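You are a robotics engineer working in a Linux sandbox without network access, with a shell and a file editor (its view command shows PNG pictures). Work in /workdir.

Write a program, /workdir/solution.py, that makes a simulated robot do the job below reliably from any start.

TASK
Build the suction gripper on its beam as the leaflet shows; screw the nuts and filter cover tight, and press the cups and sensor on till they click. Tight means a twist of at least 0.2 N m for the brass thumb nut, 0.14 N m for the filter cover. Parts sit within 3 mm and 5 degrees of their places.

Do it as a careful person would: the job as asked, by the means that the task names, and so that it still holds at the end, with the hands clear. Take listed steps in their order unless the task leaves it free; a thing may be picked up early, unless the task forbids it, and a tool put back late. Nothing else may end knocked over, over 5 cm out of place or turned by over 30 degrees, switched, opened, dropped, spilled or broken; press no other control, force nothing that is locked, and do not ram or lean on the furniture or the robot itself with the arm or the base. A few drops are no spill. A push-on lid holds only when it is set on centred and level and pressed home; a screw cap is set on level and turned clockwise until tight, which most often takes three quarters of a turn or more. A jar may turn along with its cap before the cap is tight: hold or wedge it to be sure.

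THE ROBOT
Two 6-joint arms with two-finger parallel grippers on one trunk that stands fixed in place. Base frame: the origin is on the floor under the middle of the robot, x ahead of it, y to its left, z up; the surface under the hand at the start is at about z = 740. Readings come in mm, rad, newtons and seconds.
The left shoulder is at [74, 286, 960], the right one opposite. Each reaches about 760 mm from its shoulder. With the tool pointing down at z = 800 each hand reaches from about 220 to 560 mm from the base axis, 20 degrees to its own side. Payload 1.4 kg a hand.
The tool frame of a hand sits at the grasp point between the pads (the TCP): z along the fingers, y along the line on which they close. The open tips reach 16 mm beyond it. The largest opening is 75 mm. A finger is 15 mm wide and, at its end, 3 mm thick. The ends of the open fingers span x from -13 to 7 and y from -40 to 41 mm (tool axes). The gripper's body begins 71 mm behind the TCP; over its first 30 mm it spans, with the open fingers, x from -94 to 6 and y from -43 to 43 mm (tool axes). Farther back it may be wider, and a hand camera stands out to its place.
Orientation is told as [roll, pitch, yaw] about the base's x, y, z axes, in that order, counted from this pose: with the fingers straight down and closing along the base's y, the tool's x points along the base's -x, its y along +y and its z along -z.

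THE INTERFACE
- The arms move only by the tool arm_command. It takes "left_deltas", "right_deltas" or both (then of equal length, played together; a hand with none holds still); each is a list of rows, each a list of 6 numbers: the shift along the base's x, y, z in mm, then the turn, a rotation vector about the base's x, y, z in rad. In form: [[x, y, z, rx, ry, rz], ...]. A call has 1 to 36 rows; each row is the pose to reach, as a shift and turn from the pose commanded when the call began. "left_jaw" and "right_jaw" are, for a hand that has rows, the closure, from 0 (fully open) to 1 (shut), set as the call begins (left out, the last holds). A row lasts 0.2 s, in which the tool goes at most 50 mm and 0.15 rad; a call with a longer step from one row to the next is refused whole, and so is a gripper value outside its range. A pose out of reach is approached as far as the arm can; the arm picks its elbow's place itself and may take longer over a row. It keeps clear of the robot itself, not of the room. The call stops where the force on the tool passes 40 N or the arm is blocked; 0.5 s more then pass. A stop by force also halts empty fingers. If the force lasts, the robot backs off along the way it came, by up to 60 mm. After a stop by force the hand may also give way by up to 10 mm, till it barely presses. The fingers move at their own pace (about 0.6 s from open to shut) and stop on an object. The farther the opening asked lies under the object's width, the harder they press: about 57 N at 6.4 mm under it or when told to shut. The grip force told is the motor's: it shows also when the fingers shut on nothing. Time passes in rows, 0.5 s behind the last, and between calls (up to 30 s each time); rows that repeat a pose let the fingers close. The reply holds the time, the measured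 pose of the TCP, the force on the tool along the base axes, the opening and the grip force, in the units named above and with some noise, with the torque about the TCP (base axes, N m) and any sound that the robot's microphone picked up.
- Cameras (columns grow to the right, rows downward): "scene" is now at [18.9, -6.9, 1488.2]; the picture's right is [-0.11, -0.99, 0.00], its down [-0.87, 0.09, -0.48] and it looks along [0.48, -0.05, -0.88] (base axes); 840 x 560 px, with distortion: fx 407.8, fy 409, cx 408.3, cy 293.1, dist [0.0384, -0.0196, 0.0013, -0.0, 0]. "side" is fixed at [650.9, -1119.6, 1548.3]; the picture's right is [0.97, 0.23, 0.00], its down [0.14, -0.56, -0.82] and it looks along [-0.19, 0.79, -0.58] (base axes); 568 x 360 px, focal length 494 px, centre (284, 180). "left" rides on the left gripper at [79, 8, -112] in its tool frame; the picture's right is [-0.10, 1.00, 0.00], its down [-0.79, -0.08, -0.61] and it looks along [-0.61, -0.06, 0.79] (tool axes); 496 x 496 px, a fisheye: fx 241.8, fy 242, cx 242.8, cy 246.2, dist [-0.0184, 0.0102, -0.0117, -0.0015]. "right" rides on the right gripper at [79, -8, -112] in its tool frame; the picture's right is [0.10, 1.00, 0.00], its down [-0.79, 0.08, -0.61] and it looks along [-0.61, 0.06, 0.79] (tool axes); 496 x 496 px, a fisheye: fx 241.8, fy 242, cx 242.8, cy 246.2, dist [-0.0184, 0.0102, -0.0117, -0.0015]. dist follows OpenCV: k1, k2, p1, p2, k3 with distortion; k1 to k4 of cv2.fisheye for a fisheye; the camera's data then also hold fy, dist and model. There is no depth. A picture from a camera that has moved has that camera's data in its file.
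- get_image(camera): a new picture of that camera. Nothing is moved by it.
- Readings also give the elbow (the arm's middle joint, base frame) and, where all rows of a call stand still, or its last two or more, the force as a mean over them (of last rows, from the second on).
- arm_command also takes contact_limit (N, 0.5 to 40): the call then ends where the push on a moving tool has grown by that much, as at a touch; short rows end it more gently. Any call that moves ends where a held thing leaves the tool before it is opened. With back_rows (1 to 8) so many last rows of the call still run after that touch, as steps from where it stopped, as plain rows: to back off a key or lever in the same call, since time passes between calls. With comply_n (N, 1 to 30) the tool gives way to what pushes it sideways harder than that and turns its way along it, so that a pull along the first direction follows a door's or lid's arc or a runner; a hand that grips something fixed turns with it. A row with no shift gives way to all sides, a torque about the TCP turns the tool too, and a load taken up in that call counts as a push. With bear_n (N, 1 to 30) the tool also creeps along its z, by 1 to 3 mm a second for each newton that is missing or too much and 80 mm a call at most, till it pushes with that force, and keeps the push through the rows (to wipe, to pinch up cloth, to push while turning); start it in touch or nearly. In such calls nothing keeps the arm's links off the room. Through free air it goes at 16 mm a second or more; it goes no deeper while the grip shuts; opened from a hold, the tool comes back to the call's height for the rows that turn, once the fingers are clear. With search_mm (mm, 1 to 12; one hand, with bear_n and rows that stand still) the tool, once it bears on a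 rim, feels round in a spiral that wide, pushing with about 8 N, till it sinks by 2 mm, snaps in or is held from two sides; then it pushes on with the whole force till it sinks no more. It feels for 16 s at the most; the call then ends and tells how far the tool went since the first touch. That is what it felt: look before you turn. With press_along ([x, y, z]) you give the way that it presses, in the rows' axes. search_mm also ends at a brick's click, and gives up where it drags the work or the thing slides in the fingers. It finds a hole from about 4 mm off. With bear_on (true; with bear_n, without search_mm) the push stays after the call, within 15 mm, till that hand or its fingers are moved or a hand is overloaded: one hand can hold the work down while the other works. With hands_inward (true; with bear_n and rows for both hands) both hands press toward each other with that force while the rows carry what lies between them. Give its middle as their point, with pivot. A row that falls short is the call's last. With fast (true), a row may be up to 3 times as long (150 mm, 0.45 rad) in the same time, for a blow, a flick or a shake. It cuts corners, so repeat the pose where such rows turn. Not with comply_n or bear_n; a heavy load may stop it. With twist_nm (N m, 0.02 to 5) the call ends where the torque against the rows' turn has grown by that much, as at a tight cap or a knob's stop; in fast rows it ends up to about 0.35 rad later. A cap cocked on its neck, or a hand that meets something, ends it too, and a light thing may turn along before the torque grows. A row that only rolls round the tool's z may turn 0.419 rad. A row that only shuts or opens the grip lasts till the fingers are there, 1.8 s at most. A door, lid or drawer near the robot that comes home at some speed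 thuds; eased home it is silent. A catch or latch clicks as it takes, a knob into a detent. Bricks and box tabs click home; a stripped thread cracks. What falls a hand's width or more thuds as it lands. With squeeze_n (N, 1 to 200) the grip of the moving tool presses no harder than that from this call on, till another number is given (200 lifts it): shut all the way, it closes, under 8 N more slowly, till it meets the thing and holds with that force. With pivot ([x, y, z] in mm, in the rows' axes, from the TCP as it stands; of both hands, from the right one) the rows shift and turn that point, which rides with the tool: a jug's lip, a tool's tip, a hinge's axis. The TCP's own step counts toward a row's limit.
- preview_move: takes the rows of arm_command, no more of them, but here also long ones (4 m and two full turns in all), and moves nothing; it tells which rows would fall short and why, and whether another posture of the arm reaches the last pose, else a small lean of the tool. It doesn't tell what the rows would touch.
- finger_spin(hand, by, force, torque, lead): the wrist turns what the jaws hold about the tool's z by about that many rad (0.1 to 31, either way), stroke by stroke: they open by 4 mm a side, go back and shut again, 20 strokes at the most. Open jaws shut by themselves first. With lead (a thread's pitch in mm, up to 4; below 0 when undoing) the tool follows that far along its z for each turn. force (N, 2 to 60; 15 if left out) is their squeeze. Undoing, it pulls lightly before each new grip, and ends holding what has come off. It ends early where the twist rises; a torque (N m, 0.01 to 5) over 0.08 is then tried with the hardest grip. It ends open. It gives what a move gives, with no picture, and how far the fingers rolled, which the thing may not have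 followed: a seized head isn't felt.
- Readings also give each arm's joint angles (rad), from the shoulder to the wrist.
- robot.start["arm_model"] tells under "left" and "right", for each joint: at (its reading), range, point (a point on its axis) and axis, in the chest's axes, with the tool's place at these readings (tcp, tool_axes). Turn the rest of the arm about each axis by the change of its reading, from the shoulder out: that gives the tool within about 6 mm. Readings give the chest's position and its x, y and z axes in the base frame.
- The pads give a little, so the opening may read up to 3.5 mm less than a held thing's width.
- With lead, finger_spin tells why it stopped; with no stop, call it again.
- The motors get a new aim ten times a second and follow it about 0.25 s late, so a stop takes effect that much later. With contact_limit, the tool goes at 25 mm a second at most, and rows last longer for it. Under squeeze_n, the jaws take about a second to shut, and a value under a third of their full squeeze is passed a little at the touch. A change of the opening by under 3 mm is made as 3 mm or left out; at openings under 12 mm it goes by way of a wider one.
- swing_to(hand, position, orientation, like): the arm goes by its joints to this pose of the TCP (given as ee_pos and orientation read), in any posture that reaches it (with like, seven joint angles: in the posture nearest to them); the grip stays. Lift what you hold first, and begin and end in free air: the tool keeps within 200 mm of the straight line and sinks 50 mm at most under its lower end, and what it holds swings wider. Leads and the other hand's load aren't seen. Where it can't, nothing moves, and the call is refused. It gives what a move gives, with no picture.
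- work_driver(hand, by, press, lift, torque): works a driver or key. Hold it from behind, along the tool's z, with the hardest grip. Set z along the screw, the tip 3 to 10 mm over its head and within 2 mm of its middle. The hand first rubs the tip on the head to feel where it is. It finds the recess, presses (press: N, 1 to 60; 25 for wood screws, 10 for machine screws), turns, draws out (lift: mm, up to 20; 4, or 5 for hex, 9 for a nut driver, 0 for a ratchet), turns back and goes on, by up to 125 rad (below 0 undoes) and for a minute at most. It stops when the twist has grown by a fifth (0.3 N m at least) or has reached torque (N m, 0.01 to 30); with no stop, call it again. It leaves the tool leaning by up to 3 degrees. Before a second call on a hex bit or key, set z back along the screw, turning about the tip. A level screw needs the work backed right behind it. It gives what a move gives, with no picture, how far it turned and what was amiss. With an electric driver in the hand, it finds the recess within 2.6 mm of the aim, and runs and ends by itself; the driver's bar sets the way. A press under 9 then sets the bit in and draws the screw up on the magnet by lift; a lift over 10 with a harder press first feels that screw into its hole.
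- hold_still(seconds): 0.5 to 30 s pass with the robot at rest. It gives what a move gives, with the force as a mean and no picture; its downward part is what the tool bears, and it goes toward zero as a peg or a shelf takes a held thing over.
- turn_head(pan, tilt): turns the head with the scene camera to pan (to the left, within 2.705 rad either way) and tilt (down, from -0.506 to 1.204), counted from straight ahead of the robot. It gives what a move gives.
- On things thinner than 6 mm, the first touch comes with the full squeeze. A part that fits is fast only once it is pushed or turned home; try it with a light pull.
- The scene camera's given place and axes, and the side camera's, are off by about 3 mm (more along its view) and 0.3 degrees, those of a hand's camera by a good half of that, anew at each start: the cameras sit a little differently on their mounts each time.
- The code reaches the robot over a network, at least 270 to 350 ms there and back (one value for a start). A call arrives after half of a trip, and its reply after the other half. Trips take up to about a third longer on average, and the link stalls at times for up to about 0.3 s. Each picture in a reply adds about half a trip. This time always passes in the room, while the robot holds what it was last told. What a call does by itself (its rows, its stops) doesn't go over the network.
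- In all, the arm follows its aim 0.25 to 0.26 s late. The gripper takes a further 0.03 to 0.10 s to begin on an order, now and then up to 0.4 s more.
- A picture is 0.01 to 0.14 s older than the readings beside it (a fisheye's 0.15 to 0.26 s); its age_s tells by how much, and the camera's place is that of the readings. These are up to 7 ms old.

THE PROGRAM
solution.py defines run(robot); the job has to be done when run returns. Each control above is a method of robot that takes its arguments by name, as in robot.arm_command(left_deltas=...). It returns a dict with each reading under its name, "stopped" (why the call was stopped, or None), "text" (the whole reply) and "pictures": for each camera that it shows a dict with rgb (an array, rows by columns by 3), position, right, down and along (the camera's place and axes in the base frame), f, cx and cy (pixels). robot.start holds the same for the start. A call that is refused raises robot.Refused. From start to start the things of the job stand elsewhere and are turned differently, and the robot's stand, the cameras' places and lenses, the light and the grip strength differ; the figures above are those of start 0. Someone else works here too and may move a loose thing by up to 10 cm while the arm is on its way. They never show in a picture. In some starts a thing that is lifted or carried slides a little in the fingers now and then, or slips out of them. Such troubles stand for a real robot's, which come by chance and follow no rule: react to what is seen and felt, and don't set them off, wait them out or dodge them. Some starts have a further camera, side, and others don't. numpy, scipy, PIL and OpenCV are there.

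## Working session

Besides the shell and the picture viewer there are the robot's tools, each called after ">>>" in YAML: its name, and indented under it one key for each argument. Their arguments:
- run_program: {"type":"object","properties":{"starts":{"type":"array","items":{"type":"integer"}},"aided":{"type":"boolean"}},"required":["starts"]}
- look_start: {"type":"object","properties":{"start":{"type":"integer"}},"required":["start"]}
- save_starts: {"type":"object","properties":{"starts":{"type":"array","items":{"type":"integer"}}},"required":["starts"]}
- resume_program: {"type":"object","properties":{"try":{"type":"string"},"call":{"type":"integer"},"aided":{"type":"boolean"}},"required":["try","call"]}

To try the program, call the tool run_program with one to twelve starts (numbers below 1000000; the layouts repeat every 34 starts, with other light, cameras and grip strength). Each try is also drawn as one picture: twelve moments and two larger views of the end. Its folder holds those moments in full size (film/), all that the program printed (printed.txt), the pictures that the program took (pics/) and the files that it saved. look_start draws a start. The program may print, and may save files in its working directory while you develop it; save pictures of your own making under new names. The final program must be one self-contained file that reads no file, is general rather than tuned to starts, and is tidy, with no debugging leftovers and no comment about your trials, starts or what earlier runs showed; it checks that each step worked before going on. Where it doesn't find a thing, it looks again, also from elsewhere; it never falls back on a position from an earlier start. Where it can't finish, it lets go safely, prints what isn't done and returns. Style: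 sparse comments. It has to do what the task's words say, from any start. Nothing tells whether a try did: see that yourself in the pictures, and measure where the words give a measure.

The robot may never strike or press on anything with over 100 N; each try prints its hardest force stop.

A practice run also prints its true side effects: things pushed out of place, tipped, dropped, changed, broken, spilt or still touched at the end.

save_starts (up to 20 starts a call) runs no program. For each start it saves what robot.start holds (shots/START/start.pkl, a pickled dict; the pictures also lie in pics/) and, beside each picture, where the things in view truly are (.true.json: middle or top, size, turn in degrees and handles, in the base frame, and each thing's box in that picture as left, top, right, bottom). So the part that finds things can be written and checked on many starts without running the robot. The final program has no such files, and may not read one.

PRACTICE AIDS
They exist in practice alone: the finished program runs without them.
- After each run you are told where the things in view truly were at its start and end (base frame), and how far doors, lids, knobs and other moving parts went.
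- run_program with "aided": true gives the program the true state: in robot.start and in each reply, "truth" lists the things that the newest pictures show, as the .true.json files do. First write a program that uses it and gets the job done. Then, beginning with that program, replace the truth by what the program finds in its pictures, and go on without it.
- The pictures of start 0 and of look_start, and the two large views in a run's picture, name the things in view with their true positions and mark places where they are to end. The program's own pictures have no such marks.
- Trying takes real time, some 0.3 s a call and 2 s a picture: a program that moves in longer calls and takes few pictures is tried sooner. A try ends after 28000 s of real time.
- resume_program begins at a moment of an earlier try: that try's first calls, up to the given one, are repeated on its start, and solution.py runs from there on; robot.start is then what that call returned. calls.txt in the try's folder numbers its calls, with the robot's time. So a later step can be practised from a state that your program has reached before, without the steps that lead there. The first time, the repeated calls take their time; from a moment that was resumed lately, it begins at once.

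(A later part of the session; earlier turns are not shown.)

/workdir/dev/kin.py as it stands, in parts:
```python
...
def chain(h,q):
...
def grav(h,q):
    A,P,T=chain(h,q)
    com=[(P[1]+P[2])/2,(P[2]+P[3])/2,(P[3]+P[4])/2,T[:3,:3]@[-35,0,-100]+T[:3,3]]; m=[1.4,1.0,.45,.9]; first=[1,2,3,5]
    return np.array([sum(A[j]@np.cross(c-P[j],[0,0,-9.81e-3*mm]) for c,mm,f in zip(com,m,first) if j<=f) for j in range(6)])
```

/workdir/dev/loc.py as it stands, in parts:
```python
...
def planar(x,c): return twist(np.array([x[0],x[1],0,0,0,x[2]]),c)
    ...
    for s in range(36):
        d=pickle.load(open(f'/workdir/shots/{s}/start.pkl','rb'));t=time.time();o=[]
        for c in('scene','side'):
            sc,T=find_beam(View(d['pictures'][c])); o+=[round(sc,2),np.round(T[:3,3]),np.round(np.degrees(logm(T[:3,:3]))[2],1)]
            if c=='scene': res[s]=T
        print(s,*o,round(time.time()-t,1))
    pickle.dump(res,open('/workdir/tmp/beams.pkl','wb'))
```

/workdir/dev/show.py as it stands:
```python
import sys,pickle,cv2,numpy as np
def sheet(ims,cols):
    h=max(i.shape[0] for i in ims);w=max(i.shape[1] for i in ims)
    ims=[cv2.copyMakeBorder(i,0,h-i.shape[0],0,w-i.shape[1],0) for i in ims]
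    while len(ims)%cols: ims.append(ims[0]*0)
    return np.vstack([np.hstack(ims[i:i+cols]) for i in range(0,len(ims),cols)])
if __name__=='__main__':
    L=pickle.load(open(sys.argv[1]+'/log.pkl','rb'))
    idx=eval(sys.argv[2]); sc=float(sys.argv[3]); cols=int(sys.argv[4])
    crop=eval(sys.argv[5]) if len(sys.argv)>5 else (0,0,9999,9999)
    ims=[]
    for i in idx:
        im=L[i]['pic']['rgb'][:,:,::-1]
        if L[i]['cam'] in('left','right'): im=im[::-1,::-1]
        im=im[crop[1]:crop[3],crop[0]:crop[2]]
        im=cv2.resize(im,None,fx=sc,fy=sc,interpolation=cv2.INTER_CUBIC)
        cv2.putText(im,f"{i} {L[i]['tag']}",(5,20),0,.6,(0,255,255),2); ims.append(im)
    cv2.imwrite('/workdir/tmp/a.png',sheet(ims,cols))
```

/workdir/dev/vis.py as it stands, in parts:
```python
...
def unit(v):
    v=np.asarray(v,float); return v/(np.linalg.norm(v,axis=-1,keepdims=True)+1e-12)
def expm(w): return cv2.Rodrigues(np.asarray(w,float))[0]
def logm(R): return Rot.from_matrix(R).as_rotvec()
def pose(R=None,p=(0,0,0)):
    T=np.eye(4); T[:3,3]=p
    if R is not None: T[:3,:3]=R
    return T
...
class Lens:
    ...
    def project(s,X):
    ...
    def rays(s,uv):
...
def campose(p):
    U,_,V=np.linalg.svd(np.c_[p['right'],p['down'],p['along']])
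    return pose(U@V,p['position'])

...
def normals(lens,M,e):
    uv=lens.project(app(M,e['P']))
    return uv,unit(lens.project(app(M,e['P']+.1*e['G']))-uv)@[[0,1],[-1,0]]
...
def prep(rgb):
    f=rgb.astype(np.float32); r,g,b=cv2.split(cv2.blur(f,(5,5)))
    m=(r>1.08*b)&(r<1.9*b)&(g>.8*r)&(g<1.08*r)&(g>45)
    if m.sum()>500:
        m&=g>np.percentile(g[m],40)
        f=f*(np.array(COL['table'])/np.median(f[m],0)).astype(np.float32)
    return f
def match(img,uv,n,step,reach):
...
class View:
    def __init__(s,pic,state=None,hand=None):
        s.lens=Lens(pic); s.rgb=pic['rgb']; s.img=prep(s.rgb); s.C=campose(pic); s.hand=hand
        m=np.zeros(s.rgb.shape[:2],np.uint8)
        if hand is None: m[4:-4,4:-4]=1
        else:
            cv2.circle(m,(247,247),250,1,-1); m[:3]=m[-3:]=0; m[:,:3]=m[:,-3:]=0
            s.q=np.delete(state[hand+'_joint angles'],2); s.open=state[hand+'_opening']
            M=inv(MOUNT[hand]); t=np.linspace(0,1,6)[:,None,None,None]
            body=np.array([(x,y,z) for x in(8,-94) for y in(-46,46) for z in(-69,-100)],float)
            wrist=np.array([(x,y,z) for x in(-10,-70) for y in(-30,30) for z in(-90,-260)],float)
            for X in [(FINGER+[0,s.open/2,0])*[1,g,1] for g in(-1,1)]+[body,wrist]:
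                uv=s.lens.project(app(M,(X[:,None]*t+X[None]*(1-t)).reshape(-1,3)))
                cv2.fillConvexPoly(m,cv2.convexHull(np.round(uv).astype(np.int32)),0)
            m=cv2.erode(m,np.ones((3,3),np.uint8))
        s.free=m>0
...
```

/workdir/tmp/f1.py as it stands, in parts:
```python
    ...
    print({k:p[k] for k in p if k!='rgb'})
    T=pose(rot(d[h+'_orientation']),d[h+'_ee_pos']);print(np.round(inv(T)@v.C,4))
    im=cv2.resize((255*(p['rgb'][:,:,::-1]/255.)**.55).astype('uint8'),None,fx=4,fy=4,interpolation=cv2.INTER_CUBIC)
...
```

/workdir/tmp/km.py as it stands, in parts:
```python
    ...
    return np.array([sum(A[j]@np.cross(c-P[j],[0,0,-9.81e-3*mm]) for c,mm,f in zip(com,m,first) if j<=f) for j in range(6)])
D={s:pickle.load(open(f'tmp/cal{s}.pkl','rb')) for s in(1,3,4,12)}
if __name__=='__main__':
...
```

View /workdir/tmp/a.png

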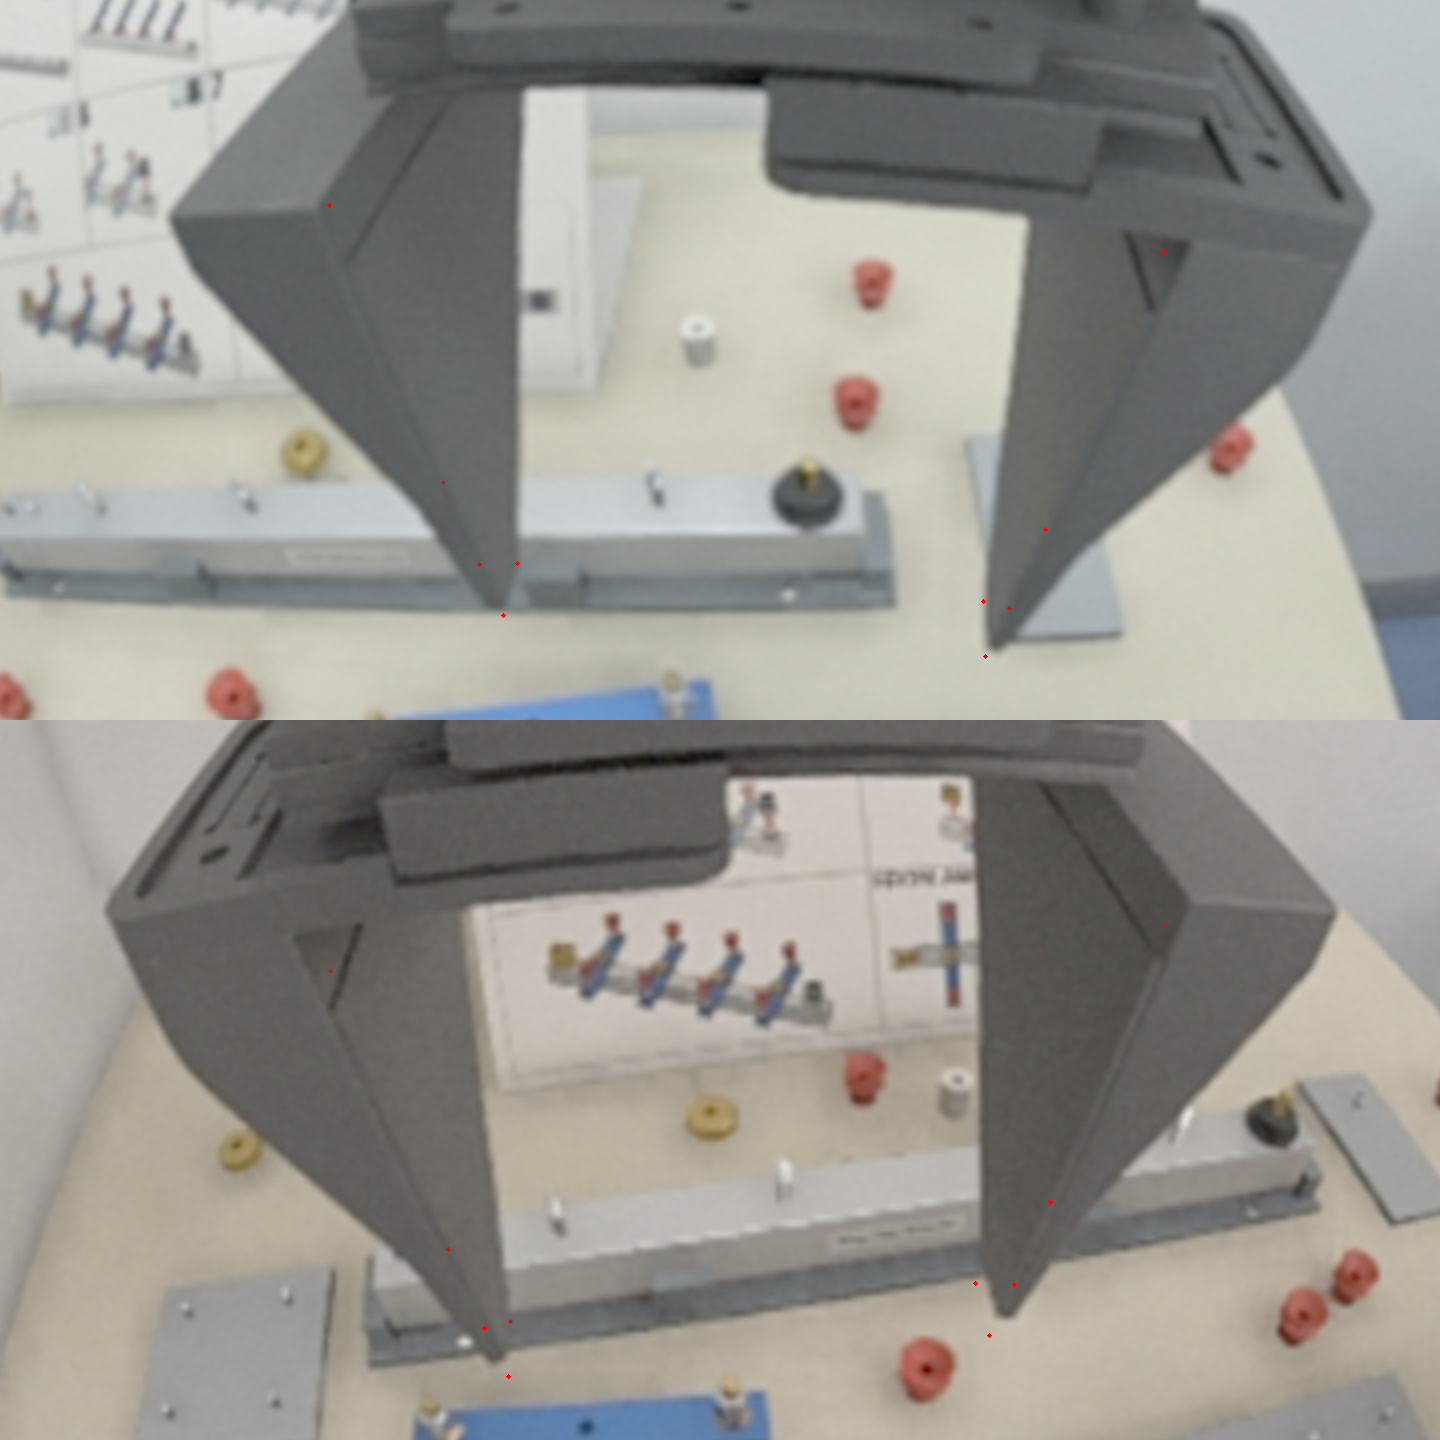

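```bash
cd /workdir; cat > tmp/f2.py <<'E'
import sys;sys.path.insert(0,'dev')
from loc import *
import pickle
from show import sheet
np.set_printoptions(precision=1,suppress=True,linewidth=190)
V=[]
for s in range(36):
    d=pickle.load(open(f'shots/{s}/start.pkl','rb'))
    for h in('right','left'): V.append((h,Lens(d['pictures'][h]),prep(d['pictures'][h]['rgb']),inv(pose(rot(d[h+'_orientation']),d[h+'_ee_pos']))@campose(d['pictures'][h]),d[h+'_opening']))
for h in SG: 
    M=np.mean([v[3] for v in V if v[0]==h],0);print(h,np.round(M,4).tolist(),np.std([v[3][:3,3] for v in V if v[0]==h],0),{v[4] for v in V},len({tuple(v[1].f) for v in V}))
near=([1,0,5/81],8);ya=([0,1,0],37.5);yb=([0,1,0],-37.5)
S=[((205,276),(410,482),near),((430,505),(488,596),near),((518,550),(523,110),ya),((507,600),(516,572),ya),((340,30),(182,204),([0,0,1],-68)),
 ((1095,537),(1295,358),near),((1010,640),(1075,556),near),((1029,230),(991,590),yb),((1310,340),(1367,222),near),
 ((540,88),(755,85),([0,0,1],-71)),((810,193),(1015,212),([0,0,1],-65)),((767,100),(767,160),([1,0,0],-5))]
L=V[0][1];M=MOUNT['right'];SEG=[]
for a,b,(n,c) in S:
    D=L.rays([(429.5-p[0]/4,369.5-p[1]/4) for p in(a,b)])@M[:3,:3].T;o=M[:3,3]
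    SEG.append(o+D*((c-o@n)/(D@n))[:,None])
SEG=np.array(SEG);t=np.linspace(0,1,10)[:,None]
def one(v,SEG,reaches=(10,7,4,3,2,2)):
    h,lens,img=v[:3];g=SG[h]
    P=(SEG[:,:1]*(1-t)+SEG[:,1:]*t).reshape(-1,3)*[1,g,1];G=np.repeat(unit(SEG[:,1]-SEG[:,0]),10,0)*[1,g,1]*g
    e=dict(P=P,G=G);x=np.zeros(6);sig=np.r_[[2]*3,[.003]*3];W=lambda x:inv(MOUNT[h]@pose(expm(x[3:]),x[:3]))
    for reach in reaches:
        uv,n=normals(lens,W(x),e)
        d,q=match(img,uv,n,np.full((len(P),3),1/240),reach)
        J=np.stack([((lens.project(app(W(x+a),P))-uv)*n).sum(1)/a.sum() for a in np.diag(sig*1e-3)],1);dx=0*x
        for _ in range(4):
            w=q/(1+((d-J@dx)/max(.3*reach,.5))**2)**2
            dx=np.linalg.solve((J.T*w)@J+np.diag(sig**-2),(J.T*w)@d-x/sig**2)
        x=x+dx
    r=d-J@dx
    return x,r,q,n*g*[1,g]*1,uv
for it in range(4):
    R=[one(v,SEG) for v in V];X=np.array([r[0] for r in R]);res=np.array([r[1] for r in R]);Q=np.array([r[2] for r in R])
    X[1::2,0]*=-1
    print('mean',X.mean(0)[:3],'sd',X.std(0)[:3],'ok',((Q>0)&(abs(res)<.7)).mean(),np.sort(((Q>0)&(abs(res)<.7)).mean(1))[:5]*100)
    med=np.array([np.median(res[Q[:,k]>0,k]) if (Q[:,k]>0).any() else 0 for k in range(res.shape[1])]).reshape(-1,10)
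    print((Q>0).mean(0).reshape(-1,10).mean(1)*100,med.std(1)*10)
    for i in range(len(SEG)):
        c=np.polyfit(t[:,0],med[i],1);ray=SEG[i]-M[:3,3];e=dict(P=SEG[i],G=np.tile(unit(SEG[i,1]-SEG[i,0]),(2,1)))
        uv,n=normals(L,inv(M),e);D=L.rays(uv+n*np.polyval(c,[0,1])[:,None])@M[:3,:3].T
        SEG[i]=M[:3,3]+D*np.linalg.norm(ray,axis=1)[:,None]
    SEG-=M[:3,:3]@np.median(X[:,:3],0)
print(np.round(SEG,1).reshape(-1,6).tolist());print(np.std(X[::2,:3]-X[1::2,:3],0));pickle.dump((SEG,X),open('tmp/seg.pkl','wb'))
E
python3 tmp/f2.py
```

```text
left [[-0.0973, -0.787, -0.6092, 78.9543], [0.9953, -0.077, -0.0596, 7.6079], [0.0, -0.6121, 0.7908, -112.6642], [0.0, 0.0, 0.0, 1.0]] [0.4 0.5 0.2] {75.1, 75.0, 75.2, 74.9} 1
right [[0.0976, -0.787, -0.6092, 78.9297], [0.9952, 0.0772, 0.0597, -7.817], [0.0001, -0.6121, 0.7908, -113.2495], [0.0, 0.0, 0.0, 1.0]] [0.5 0.5 0.2] {75.1, 75.0, 75.2, 74.9} 1
mean [-0.1 -0.4  1.2] sd [1.1 0.9 1.8] ok 0.6365740740740741 [49.2 54.2 55.  55.  55. ]
[92.2 96.4 20.1 97.9 88.3 98.3 98.2 52.2 99.7 95.7 94.9 91.1] [7.5 3.1 1.9 0.8 3.9 2.6 1.9 3.9 0.6 4.6 0.4 4. ]
mean [-0.  -0.2  0.3] sd [1.1 0.9 1.9] ok 0.8960648148148148 [74.2 75.8 79.2 80.8 80.8]
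[97.5 97.1 96.9 98.5 94.6 98.3 98.2 96.2 99.7 99.9 99.9 99.4] [0.5 0.2 3.5 0.6 0.4 1.8 0.2 4.1 0.2 0.3 0.4 1.3]
mean [-0.  -0.1  0.2] sd [1.1 0.9 1.9] ok 0.944675925925926 [77.5 80.  84.2 86.7 86.7]
[97.5 96.7 97.5 98.5 94.4 98.3 98.3 96.5 99.7 99.9 99.6 99.2] [0.3 0.2 3.3 0.6 0.3 1.8 0.2 3.  0.2 0.3 0.4 1.3]
mean [ 0.  -0.1  0.2] sd [1.1 0.9 1.9] ok 0.9450231481481481 [78.3 80.  83.3 86.7 86.7]
[97.8 96.9 97.5 98.5 94.6 98.3 98.3 96.5 99.7 99.9 99.6 99. ] [0.2 0.2 3.3 0.7 0.4 1.8 0.2 3.  0.2 0.3 0.4 1.3]
[[11.4, 56.2, -57.3, 10.1, 42.6, -20.8], [9.7, 41.3, -15.8, 7.9, 38.7, 8.7], [-4.4, 36.5, 13.6, -43.9, 36.3, -43.2], [4.7, 37.4, 14.7, -1.1, 37.5, 15.3], [-21.2, 51.8, -69.5, 15.2, 52.4, -69.0], [9.7, -44.0, -20.6, 12.0, -55.9, -55.2], [7.6, -39.5, 8.6, 9.3, -42.7, -15.9], [-35.1, -36.9, -32.9, -1.3, -35.8, 9.4], [11.9, -56.1, -58.0, 12.9, -55.4, -73.3], [2.2, 18.7, -72.2, 1.2, -0.8, -71.8], [9.3, -6.3, -66.0, 9.3, -24.2, -66.0], [-4.6, -2.0, -67.4, -4.6, -1.7, -60.4]]
[1.6 1.4 2. ]
```

```bash
cd /workdir; cat > tmp/km2.py <<'E'
import sys;sys.path.insert(0,'dev')
from loc import *
import pickle
np.set_printoptions(precision=2,suppress=True,linewidth=190)
SEG,XM=pickle.load(open('tmp/seg.pkl','rb'));XM[1::2,0]*=-1
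Bs=pickle.load(open('tmp/beams.pkl','rb'))
SS=(1,3,4,12);D={s:[l for l in pickle.load(open(f'tmp/cal{s}.pkl','rb')) if l['score']>.55] for s in SS}
D[1]=[l for i,l in enumerate(D[1]) if i not in eval(sys.argv[1])]
for s in SS:
    for l in D[s]:
        l['g']=grav(l['h'],l['q']);m=XM[2*s+(l['h']=='left')];l['M']=MOUNT[l['h']]@pose(expm(m[3:]),m[:3])
        A,P,T=chain(l['h'],l['q']);J=np.vstack([np.cross(A,l['C'][:3,3]-P).T,A.T])
        l['W']=np.linalg.cholesky(np.linalg.inv(np.linalg.inv(l['H']+1e-9*np.eye(6))+J@J.T*.002**2+np.diag([.3]*3+[.001]*3)**2)).T
def run(sg,sgi):
  sig=np.r_[.03,[sg]*6,np.tile(np.r_[5,5,.006,np.tile(np.r_[[.05]*6,[.003]*3,[sgi]*6],2)],4)]
  def res(x,s,raw=False):
    k0=7+33*SS.index(s);out=[];rw=[]
    for l in D[s]:
        B=planar(x[k0:k0+3],l['B'][:3,3]);k=k0+3+15*(l['h']=='left')
        C=inv(B)@chain(l['h'],l['q']+x[k:k+6]+(x[1:7]+x[k+9:k+15])*l['g'])[2]@l['M']@pose(expm(x[k+6:k+9]))
        c=(l['C'][:3,3]-l['B'][:3,3])*(1+x[0])+l['B'][:3,3]
        e=np.r_[c-C[:3,3],logm(l['C'][:3,:3]@C[:3,:3].T)];out.append(l['W']@e);rw.append(np.r_[e[:3],np.degrees(e[3:])])
    return np.array(rw) if raw else np.concatenate(out)
  x=0*sig
  for it in range(3):
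    H=np.diag(sig**-2);b=-x/sig**2;chi=[]
    for i,s in enumerate(SS):
        idx=np.r_[0:7,7+33*i:40+33*i];r=res(x,s);chi.append(r)
        J=np.stack([(res(x+np.eye(len(x))[j]*sig[j]*1e-3,s)-r)/(sig[j]*1e-3) for j in idx],1)
        w=1/(1+(r/3)**2) if it else np.ones(len(r))
        H[np.ix_(idx,idx)]+=(J.T*w)@J;b[idx]-=(J.T*w)@r
    x=x+np.linalg.solve(H,b)
  print('scale',x[0]*100,'g',x[1:7]*1e3,'+-',np.sqrt(np.diag(np.linalg.inv(H)))[1:7]*1e3,'chi',[np.std(c).round(2) for c in chi],'prior',((x/sig)**2).sum())
  for i,s in enumerate(SS):
    k0=7+33*i;print(s,D[s][0]['B'][:2,3]+x[k0:k0+2],np.degrees(x[k0+2]).round(2),'rms',np.sqrt((res(x,s,1)**2).mean(0)))
    for k in(k0+3,k0+18): print('    ',np.degrees(x[k:k+6]),np.degrees(x[k+6:k+9]),x[k+9:k+15]*1e3)
  return x,res
x,res=run(.01,1e-6);print(res(x,1,1),res(x,4,1));run(.01,.002)
E
export OMP_NUM_THREADS=1 OPENBLAS_NUM_THREADS=1; time python3 tmp/km2.py "[9]"
```

```text
scale 0.40820103042542055 g [  0.     1.43  -3.95   3.87 -17.33  -6.47] +- [10.    0.33  2.25  2.91  7.59  9.75] chi [np.float64(2.26), np.float64(1.01), np.float64(0.96), np.float64(0.92)] prior 78.57142282747135
1 [586.96  21.32] -0.5 rms [2.38 2.98 4.19 0.35 1.06 0.27]
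     [-0.86  0.2   0.07  4.    0.15 -4.22] [ 0.3   0.24 -0.04] [ 0. -0. -0. -0. -0. -0.]
     [ 0.78 -0.95  1.19  1.12  0.04 -2.66] [ 0.12 -0.1   0.01] [ 0.  0.  0. -0. -0. -0.]
3 [491.17  19.17] -0.71 rms [2.37 2.15 2.61 0.34 0.47 0.3 ]
     [-1.34 -0.36  0.98  2.07 -0.88 -5.53] [ 0.07  0.09 -0.11] [ 0. -0. -0.  0. -0. -0.]
     [ 1.21 -1.18  1.03 -0.32  0.41  0.97] [ 0.35 -0.01  0.06] [ 0.  0. -0.  0.  0. -0.]
4 [547.52 -16.82] 0.41 rms [1.7  2.65 2.43 0.28 0.45 0.33]
     [ 0.09 -1.9   2.44 -2.31 -0.72  2.73] [ 0.13  0.01 -0.05] [ 0.  0.  0.  0. -0. -0.]
     [-0.88 -0.55  0.52  0.7  -0.03 -0.76] [0.05 0.01 0.06] [ 0.  0. -0. -0. -0. -0.]
12 [443.66  34.29] 1.03 rms [2.   2.2  3.08 0.3  0.55 0.36]
     [ 2.3  -2.25  2.65 -3.18  2.61  1.55] [ 0.15  0.11 -0.05] [ 0.  0.  0.  0. -0. -0.]
     [-1.12 -0.26  0.5   1.89 -0.33 -3.88] [ 0.2  -0.1   0.03] [ 0. -0. -0. -0. -0. -0.]
[[-1.8   4.4   1.13 -0.26 -0.08 -0.02]
 [-1.76  4.1   1.19  0.02 -0.27  0.04]
 [-2.28  0.45  0.29 -0.04 -0.05 -0.05]
 [-0.74 -3.89 -1.13 -0.09 -0.14  0.15]
 [ 6.25  5.62 13.32  0.6  -4.05 -0.27]
 [-4.54 -4.51 -1.23 -0.43  0.18  0.05]
 [ 1.84  0.24  3.07  0.25 -1.53 -0.14]
 [ 3.12  1.2  -1.12 -0.57  0.38 -0.58]
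 [-2.14  1.   -5.41 -0.09 -0.63  0.16]
 [ 0.25 -3.83  4.97  0.32  0.47  0.27]
 [-0.46 -1.81  1.78 -0.14 -0.4  -0.17]
 [-1.55 -1.64  0.63  0.02 -0.34  0.01]
 [-1.87 -4.81 -0.54  0.63 -0.18  0.25]
 [-0.33  2.61 -0.82 -0.39 -0.36 -0.12]
 [-0.81 -1.39  1.55  0.41  0.17  0.57]
 [ 0.02  0.49 -1.99  0.39 -0.39  0.32]
 [ 1.04  0.97 -0.33 -0.08  0.16  0.14]
 [-0.57 -2.63  8.68  0.59  0.95  0.54]
 [-3.17  1.62  0.55  0.01 -0.26 -0.13]] [[-0.16  3.61  3.92 -0.11  0.21 -0.05]
 [-1.77  2.07  0.77  0.04 -0.18  0.21]
 [-1.92  2.67 -0.3   0.15 -0.55 -0.  ]
 [-0.62 -2.36 -0.78 -0.1  -0.25 -0.06]
 [-0.07 -0.45  2.53  0.41  0.46  0.52]
 [-1.82  0.51 -0.9  -0.28 -0.45 -0.24]
 [-1.37 -1.74  0.22 -0.35 -0.05 -0.55]
 [ 4.2   1.92  2.94 -0.33  0.79 -0.29]
 [ 3.79 -7.    1.72  0.47  0.41  0.86]
 [-0.44 -1.63 -0.18  0.15 -0.08  0.05]
 [-0.29 -2.03  3.98  0.21  0.03  0.29]
 [ 1.35 -3.27  4.19 -0.    0.54 -0.16]
 [-0.01 -0.99  1.31 -0.03 -0.14  0.17]
 [-2.12 -2.4  -0.32  0.01 -0.88 -0.16]
 [-0.34  4.   -1.66 -0.59 -0.4  -0.38]
 [-1.47 -0.88  0.42  0.44 -0.07  0.51]
 [-1.39  0.   -1.83  0.37 -0.52  0.06]
 [-0.14  1.19 -0.6   0.3   0.37  0.1 ]
 [-0.21  2.77  1.57 -0.07  0.4  -0.24]
 [ 1.56  1.96  6.22  0.13  0.7   0.17]]
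scale 0.415773541854168 g [  0.     1.48  -4.33   3.63 -17.78  -6.43] +- [10.    0.78  2.4   3.03  7.6   9.75] chi [np.float64(2.23), np.float64(1.0), np.float64(0.95), np.float64(0.91)] prior 77.19182184999603
1 [587.65  22.49] -0.36 rms [2.51 2.98 4.06 0.36 1.05 0.28]
     [-0.78  1.88 -0.76  4.61  0.09 -4.29] [ 0.25  0.22 -0.06] [ 0.   -1.6  -1.16 -0.18 -0.21 -0.09]
     [ 0.65 -1.18  1.2   1.12  0.06 -2.64] [ 0.13 -0.1   0.01] [ 0.    0.29  0.42 -0.53 -0.02 -0.02]
3 [490.88  19.91] -0.62 rms [2.39 2.19 2.55 0.34 0.5  0.3 ]
     [-1.26 -0.18  1.05  2.12 -0.89 -5.53] [ 0.06  0.09 -0.11] [ 0.   -0.3  -0.21  0.17 -0.28 -0.05]
     [ 1.14 -1.83  1.47 -0.39  0.44  0.99] [ 0.37 -0.02  0.05] [ 0.    0.97 -0.38  0.01  0.1  -0.01]
4 [547.19 -17.18] 0.38 rms [1.71 2.67 2.41 0.28 0.46 0.33]
     [ 0.06 -2.24  2.46 -2.41 -0.71  2.73] [ 0.15  0.02 -0.04] [ 0.    0.33  1.09  0.56 -0.06 -0.01]
     [-0.83 -0.72  0.81  0.7  -0.03 -0.75] [0.05 0.   0.05] [ 0.    0.19 -0.49 -0.41 -0.13 -0.03]
12 [443.77  33.35] 0.92 rms [2.   2.29 3.05 0.3  0.56 0.36]
     [ 2.22 -2.98  2.76 -3.25  2.65  1.57] [ 0.19  0.12 -0.04] [ 0.    1.24  0.7   0.55 -0.05 -0.04]
     [-1.02  0.3   0.42  1.97 -0.36 -3.89] [ 0.17 -0.08  0.04] [ 0.   -1.06 -0.14 -0.02 -0.05 -0.02]
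real	0m2.374s
user	0m2.305s
sys	0m0.048s
```

```bash
cd /workdir; cat > tmp/km3.py <<'E'
import sys;sys.path.insert(0,'dev')
from loc import *
import pickle
np.set_printoptions(precision=2,suppress=True,linewidth=190)
SEG,XM=pickle.load(open('tmp/seg.pkl','rb'));XM[1::2,0]*=-1
SS=(1,3,4,12);D={s:pickle.load(open(f'tmp/cal{s}.pkl','rb')) for s in SS}
RM={h:np.median([inv(chain(h,l['q'])[2])@l['C0'] for s in SS for l in D[s] if l['h']==h],0) for h in SG};print([np.round(m,4).tolist() for m in RM.values()])
for s in SS:
    last={h:np.delete(pickle.load(open(f'shots/{s}/start.pkl','rb'))[h+'_joint angles'],2) for h in SG};dr={h:np.zeros(6) for h in SG}
    for l in D[s]:
        h=l['h'];T=l['C0']@np.linalg.inv(RM[h]);q=ik(h,T[:3,3],T[:3,:3]);l['dq']=q-l['q'];l['q']=q
        dr[h]=np.clip(dr[h]+(q-last[h])/.01,-1,1);l['dir']=dr[h];last[h]=q
        l['g']=grav(h,q);m=XM[2*s+(h=='left')];l['M']=MOUNT[h]@pose(expm(m[3:]),m[:3])
        A,P,T=chain(h,q);J=np.vstack([np.cross(A,l['C'][:3,3]-P).T,A.T])
        l['W']=np.linalg.cholesky(np.linalg.inv(np.linalg.inv(l['H']+1e-9*np.eye(6))+J@J.T*.001**2+np.diag([.2]*3+[.0005]*3)**2)).T
        l['g2']=np.array([A[j]@np.cross(T[:3,0]*.1,[0,0,-10]) for j in range(6)]);l['g3']=np.array([A[j]@np.cross(T[:3,2]*.1,[0,0,-10]) for j in range(6)])
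    D[s]=[l for i,l in enumerate(D[s]) if l['score']>.6 and (s,i) not in((1,9),(1,4),(4,19))]
print('creep',np.std([l['dq'] for s in SS for l in D[s]],0)*1e3)
def run(feats,own=(),show=False):
  F=lambda l,f:dict(g=l['g'],g2=l['g2'],g3=l['g3'],dir=l['dir'],sg=np.tanh(l['g']/.05),q=l['q']-[0,.8,1.5,.8,1.57,0],s=np.sin(l['q']),c=np.cos(l['q']),s2=np.sin(2*l['q']),c2=np.cos(2*l['q']))[f]
  n=1+6*len(feats);na=9+6*len(own);ns=3+2*na
  sig=np.r_[.03,[.01]*(n-1),np.tile(np.r_[5,5,.006,np.tile(np.r_[[.05]*6,[.003]*3,[.007]*(na-9)],2)],4)]
  def res(x,s,raw=False):
    k0=n+ns*SS.index(s);out=[];rw=[]
    for l in D[s]:
        B=planar(x[k0:k0+3],l['B'][:3,3]);k=k0+3+na*(l['h']=='left')
        C=inv(B)@chain(l['h'],l['q']+x[k:k+6]+sum(x[1+6*i:7+6*i]*F(l,f) for i,f in enumerate(feats))+sum(x[k+9+6*i:k+15+6*i]*F(l,f) for i,f in enumerate(own)))[2]@l['M']@pose(expm(x[k+6:k+9]))
        c=(l['C'][:3,3]-l['B'][:3,3])*(1+x[0])+l['B'][:3,3];Z=pose(l['C'][:3,:3],c)
        e=np.r_[c-C[:3,3],logm(l['C'][:3,:3]@C[:3,:3].T)];out.append(l['W']@e);rw.append(np.r_[((Z@inv(l['M']))-(C@inv(l['M'])))[:3,3],np.degrees(e[3:])])
    return np.array(rw) if raw else np.concatenate(out)
  x=0*sig
  for it in range(3):
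    H=np.diag(sig**-2);b=-x/sig**2;chi=[]
    for i,s in enumerate(SS):
        idx=np.r_[0:n,n+ns*i:n+ns*(i+1)];r=res(x,s);chi.append(r)
        J=np.stack([(res(x+np.eye(len(x))[j]*sig[j]*1e-3,s)-r)/(sig[j]*1e-3) for j in idx],1)
        w=1/(1+(r/4)**2) if it else np.ones(len(r))
        H[np.ix_(idx,idx)]+=(J.T*w)@J;b[idx]-=(J.T*w)@r
    x=x+np.linalg.solve(H,b)
  print(feats,own,'scale %.2f'%(x[0]*100),'chi',np.array([np.std(c) for c in chi]),'prior %.0f'%((x/sig)**2).sum(),'logdet %.0f'%np.linalg.slogdet(H*sig*sig[:,None])[1],'chi2 %.0f'%sum((c**2).sum() for c in chi),'tcp rms',np.sqrt((np.vstack([res(x,s,1) for s in SS])**2).mean(0)))
  for i,f in enumerate(feats): print('    ',f,x[1+6*i:7+6*i]*1e3,np.sqrt(np.diag(np.linalg.inv(H)))[1+6*i:7+6*i]*1e3)
  if show:
    for i,s in enumerate(SS):
      k0=n+ns*i;print(s,D[s][0]['B'][:2,3]+x[k0:k0+2],np.degrees(x[k0+2]).round(2))
      for k in(k0+3,k0+3+na): print('    ',np.degrees(x[k:k+6]),x[k+9:k+na]*1e3)
for a in eval(sys.argv[1]): run(*a)
E
export OMP_NUM_THREADS=1 OPENBLAS_NUM_THREADS=1; time python3 tmp/km3.py "[([],),(['g'],),(['g','dir'],),(['g','dir','sg'],),(['g','dir','q'],),(['g','dir','g2','g3'],),(['g','dir'],['q']),(['g','dir'],['dir'],1),(['g','dir'],['s','c'])]"
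```

```text
[[[-0.0961, -0.7859, -0.6104, 78.4927], [0.9954, -0.0766, -0.0591, 7.7448], [-0.0006, -0.6134, 0.7898, -112.5491], [0.0, 0.0, 0.0, 1.0]], [[0.0986, -0.7854, -0.6105, 78.2178], [0.9951, 0.0777, 0.0617, -7.8245], [-0.0008, -0.6135, 0.7897, -112.8915], [0.0, 0.0, 0.0, 1.0]]]
creep [1.31 3.3  5.18 3.78 1.76 5.93]
[] () scale 0.44 chi [2.34 1.51 1.62 1.46] prior 89 logdet 441 chi2 1405 tcp rms [1.92 2.15 2.39 0.35 0.5  0.3 ]
['g'] () scale 0.40 chi [2.38 1.35 1.48 1.27] prior 97 logdet 459 chi2 1271 tcp rms [1.84 2.03 2.4  0.32 0.56 0.29]
     g [ 0.    1.22 -3.27 13.26  5.76 21.45] [10.    0.22  1.53  2.03  6.15  9.56]
['g', 'dir'] () scale 0.03 chi [1.99 0.92 1.03 0.81] prior 98 logdet 504 chi2 724 tcp rms [1.77 1.35 2.15 0.29 0.54 0.25]
     g [  0.     1.22  -3.57  13.5  -11.44   0.27] [10.    0.26  1.57  2.19  7.11  9.6 ]
     dir [-3.38 -1.72 -0.24 -1.36 -3.42 -2.62] [0.21 0.35 0.26 0.45 0.39 0.26]
['g', 'dir', 'sg'] () scale 0.04 chi [1.99 0.91 1.03 0.81] prior 98 logdet 513 chi2 723 tcp rms [1.77 1.34 2.15 0.29 0.54 0.25]
     g [ 0.    1.19 -3.61 13.49 -1.67  0.05] [10.    0.27  1.61  2.21  9.78  9.99]
     dir [-3.25 -1.71 -0.25 -1.37 -3.92 -2.51] [0.24 0.35 0.26 0.45 0.49 0.3 ]
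     sg [ 0.    0.03  0.43  3.29 -1.84  0.97] [10.    8.76  8.91  8.68  1.14  1.89]
['g', 'dir', 'q'] () scale 0.06 chi [1.98 0.91 1.03 0.81] prior 98 logdet 521 chi2 717 tcp rms [1.79 1.35 2.16 0.29 0.54 0.25]
     g [ 0.    1.82 -3.5   8.31 -8.81 -1.17] [10.    0.91  1.77  4.28  8.14  9.87]
     dir [-3.47 -1.74 -0.33 -1.53 -3.61 -2.4 ] [0.31 0.36 0.28 0.46 0.46 0.31]
     q [ 1.13 -6.09 -1.57 -4.71  4.93 -0.52] [1.99 6.5  2.17 3.3  5.97 0.74]
['g', 'dir', 'g2', 'g3'] () scale 0.09 chi [1.97 0.9  1.01 0.8 ] prior 100 logdet 522 chi2 708 tcp rms [1.77 1.36 2.13 0.29 0.53 0.25]
     g [ 0.    1.12 -3.01  4.72 -5.8   0.16] [10.    0.29  1.97  6.47  9.    9.97]
     dir [-3.19 -1.58 -0.28 -1.42 -3.66 -2.5 ] [0.24 0.37 0.28 0.47 0.47 0.3 ]
     g2 [ 0.    0.62  7.8  -7.23 -1.84  2.07] [10.    4.3   6.26  5.49  1.54  2.9 ]
     g3 [ 0.   -5.06  9.32  3.86 -9.66  0.  ] [10.    3.55  6.4   8.39  6.73 10.  ]
['g', 'dir'] ['q'] scale 0.12 chi [1.76 0.9  0.95 0.77] prior 100 logdet 577 chi2 604 tcp rms [1.89 1.32 2.14 0.29 0.57 0.26]
     g [  0.     1.24  -2.76   9.69 -11.75  -0.93] [10.    0.47  1.85  3.37  7.37  9.84]
     dir [-3.46 -1.71 -0.27 -1.58 -3.38 -2.53] [0.29 0.39 0.28 0.48 0.41 0.31]
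['g', 'dir'] ['dir'] scale 0.04 chi [1.53 0.9  0.95 0.75] prior 89 logdet 687 chi2 520 tcp rms [1.67 1.28 1.9  0.28 0.52 0.25]
     g [ 0.    1.09 -1.46  9.85 -8.77  0.4 ] [10.    0.29  1.77  2.39  7.3   9.62]
     dir [-3.22 -1.73 -0.78 -1.66 -3.23 -2.58] [2.41 2.43 2.42 2.6  2.43 2.42]
1 [586.76  21.8 ] -0.53
     [-0.53  1.5  -1.58  4.53  0.35 -4.04] [-1.28 -6.03 -7.85 -5.74 -3.03  0.72]
     [ 0.74 -0.24 -0.29  1.39 -0.02 -2.71] [ 0.58  0.09  1.49  1.1  -0.51 -0.17]
3 [491.6   16.99] -1.16
     [-1.52  0.18  0.04  2.4  -0.97 -5.39] [-0.29 -0.31  1.11  0.43 -0.91  0.93]
     [ 1.52 -0.45 -0.37 -0.22  0.47  0.88] [ 0.16  2.18  1.15  0.74 -0.07  0.99]
4 [549.6  -15.51] 0.47
     [ 0.21 -0.7   0.29 -1.8  -0.6   2.6 ] [ 0.22  0.7   0.98  1.02  1.12 -1.98]
     [-0.74  0.37 -1.24  1.07  0.28 -0.57] [-0.13 -0.26  1.05  1.98  1.1  -1.15]
12 [446.01  35.77] 1.2
     [ 2.39 -1.39  1.14 -3.07  2.58  1.5 ] [ 0.85  3.12  0.54  0.73 -0.1   0.54]
     [-1.19  0.44 -0.68  1.88 -0.19 -3.92] [-1.68 -0.32  1.15 -1.06  0.83 -1.15]
['g', 'dir'] ['s', 'c'] scale 0.12 chi [1.67 0.89 0.94 0.76] prior 109 logdet 587 chi2 564 tcp rms [1.86 1.31 2.1  0.29 0.56 0.26]
     g [  0.     1.17  -2.95   9.73 -12.1   -0.65] [10.    0.47  1.92  3.36  7.4   9.84]
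     dir [-3.44 -1.68 -0.24 -1.6  -3.42 -2.51] [0.29 0.39 0.28 0.5  0.41 0.33]
real	0m10.958s
user	0m10.891s
sys	0m0.044s
```

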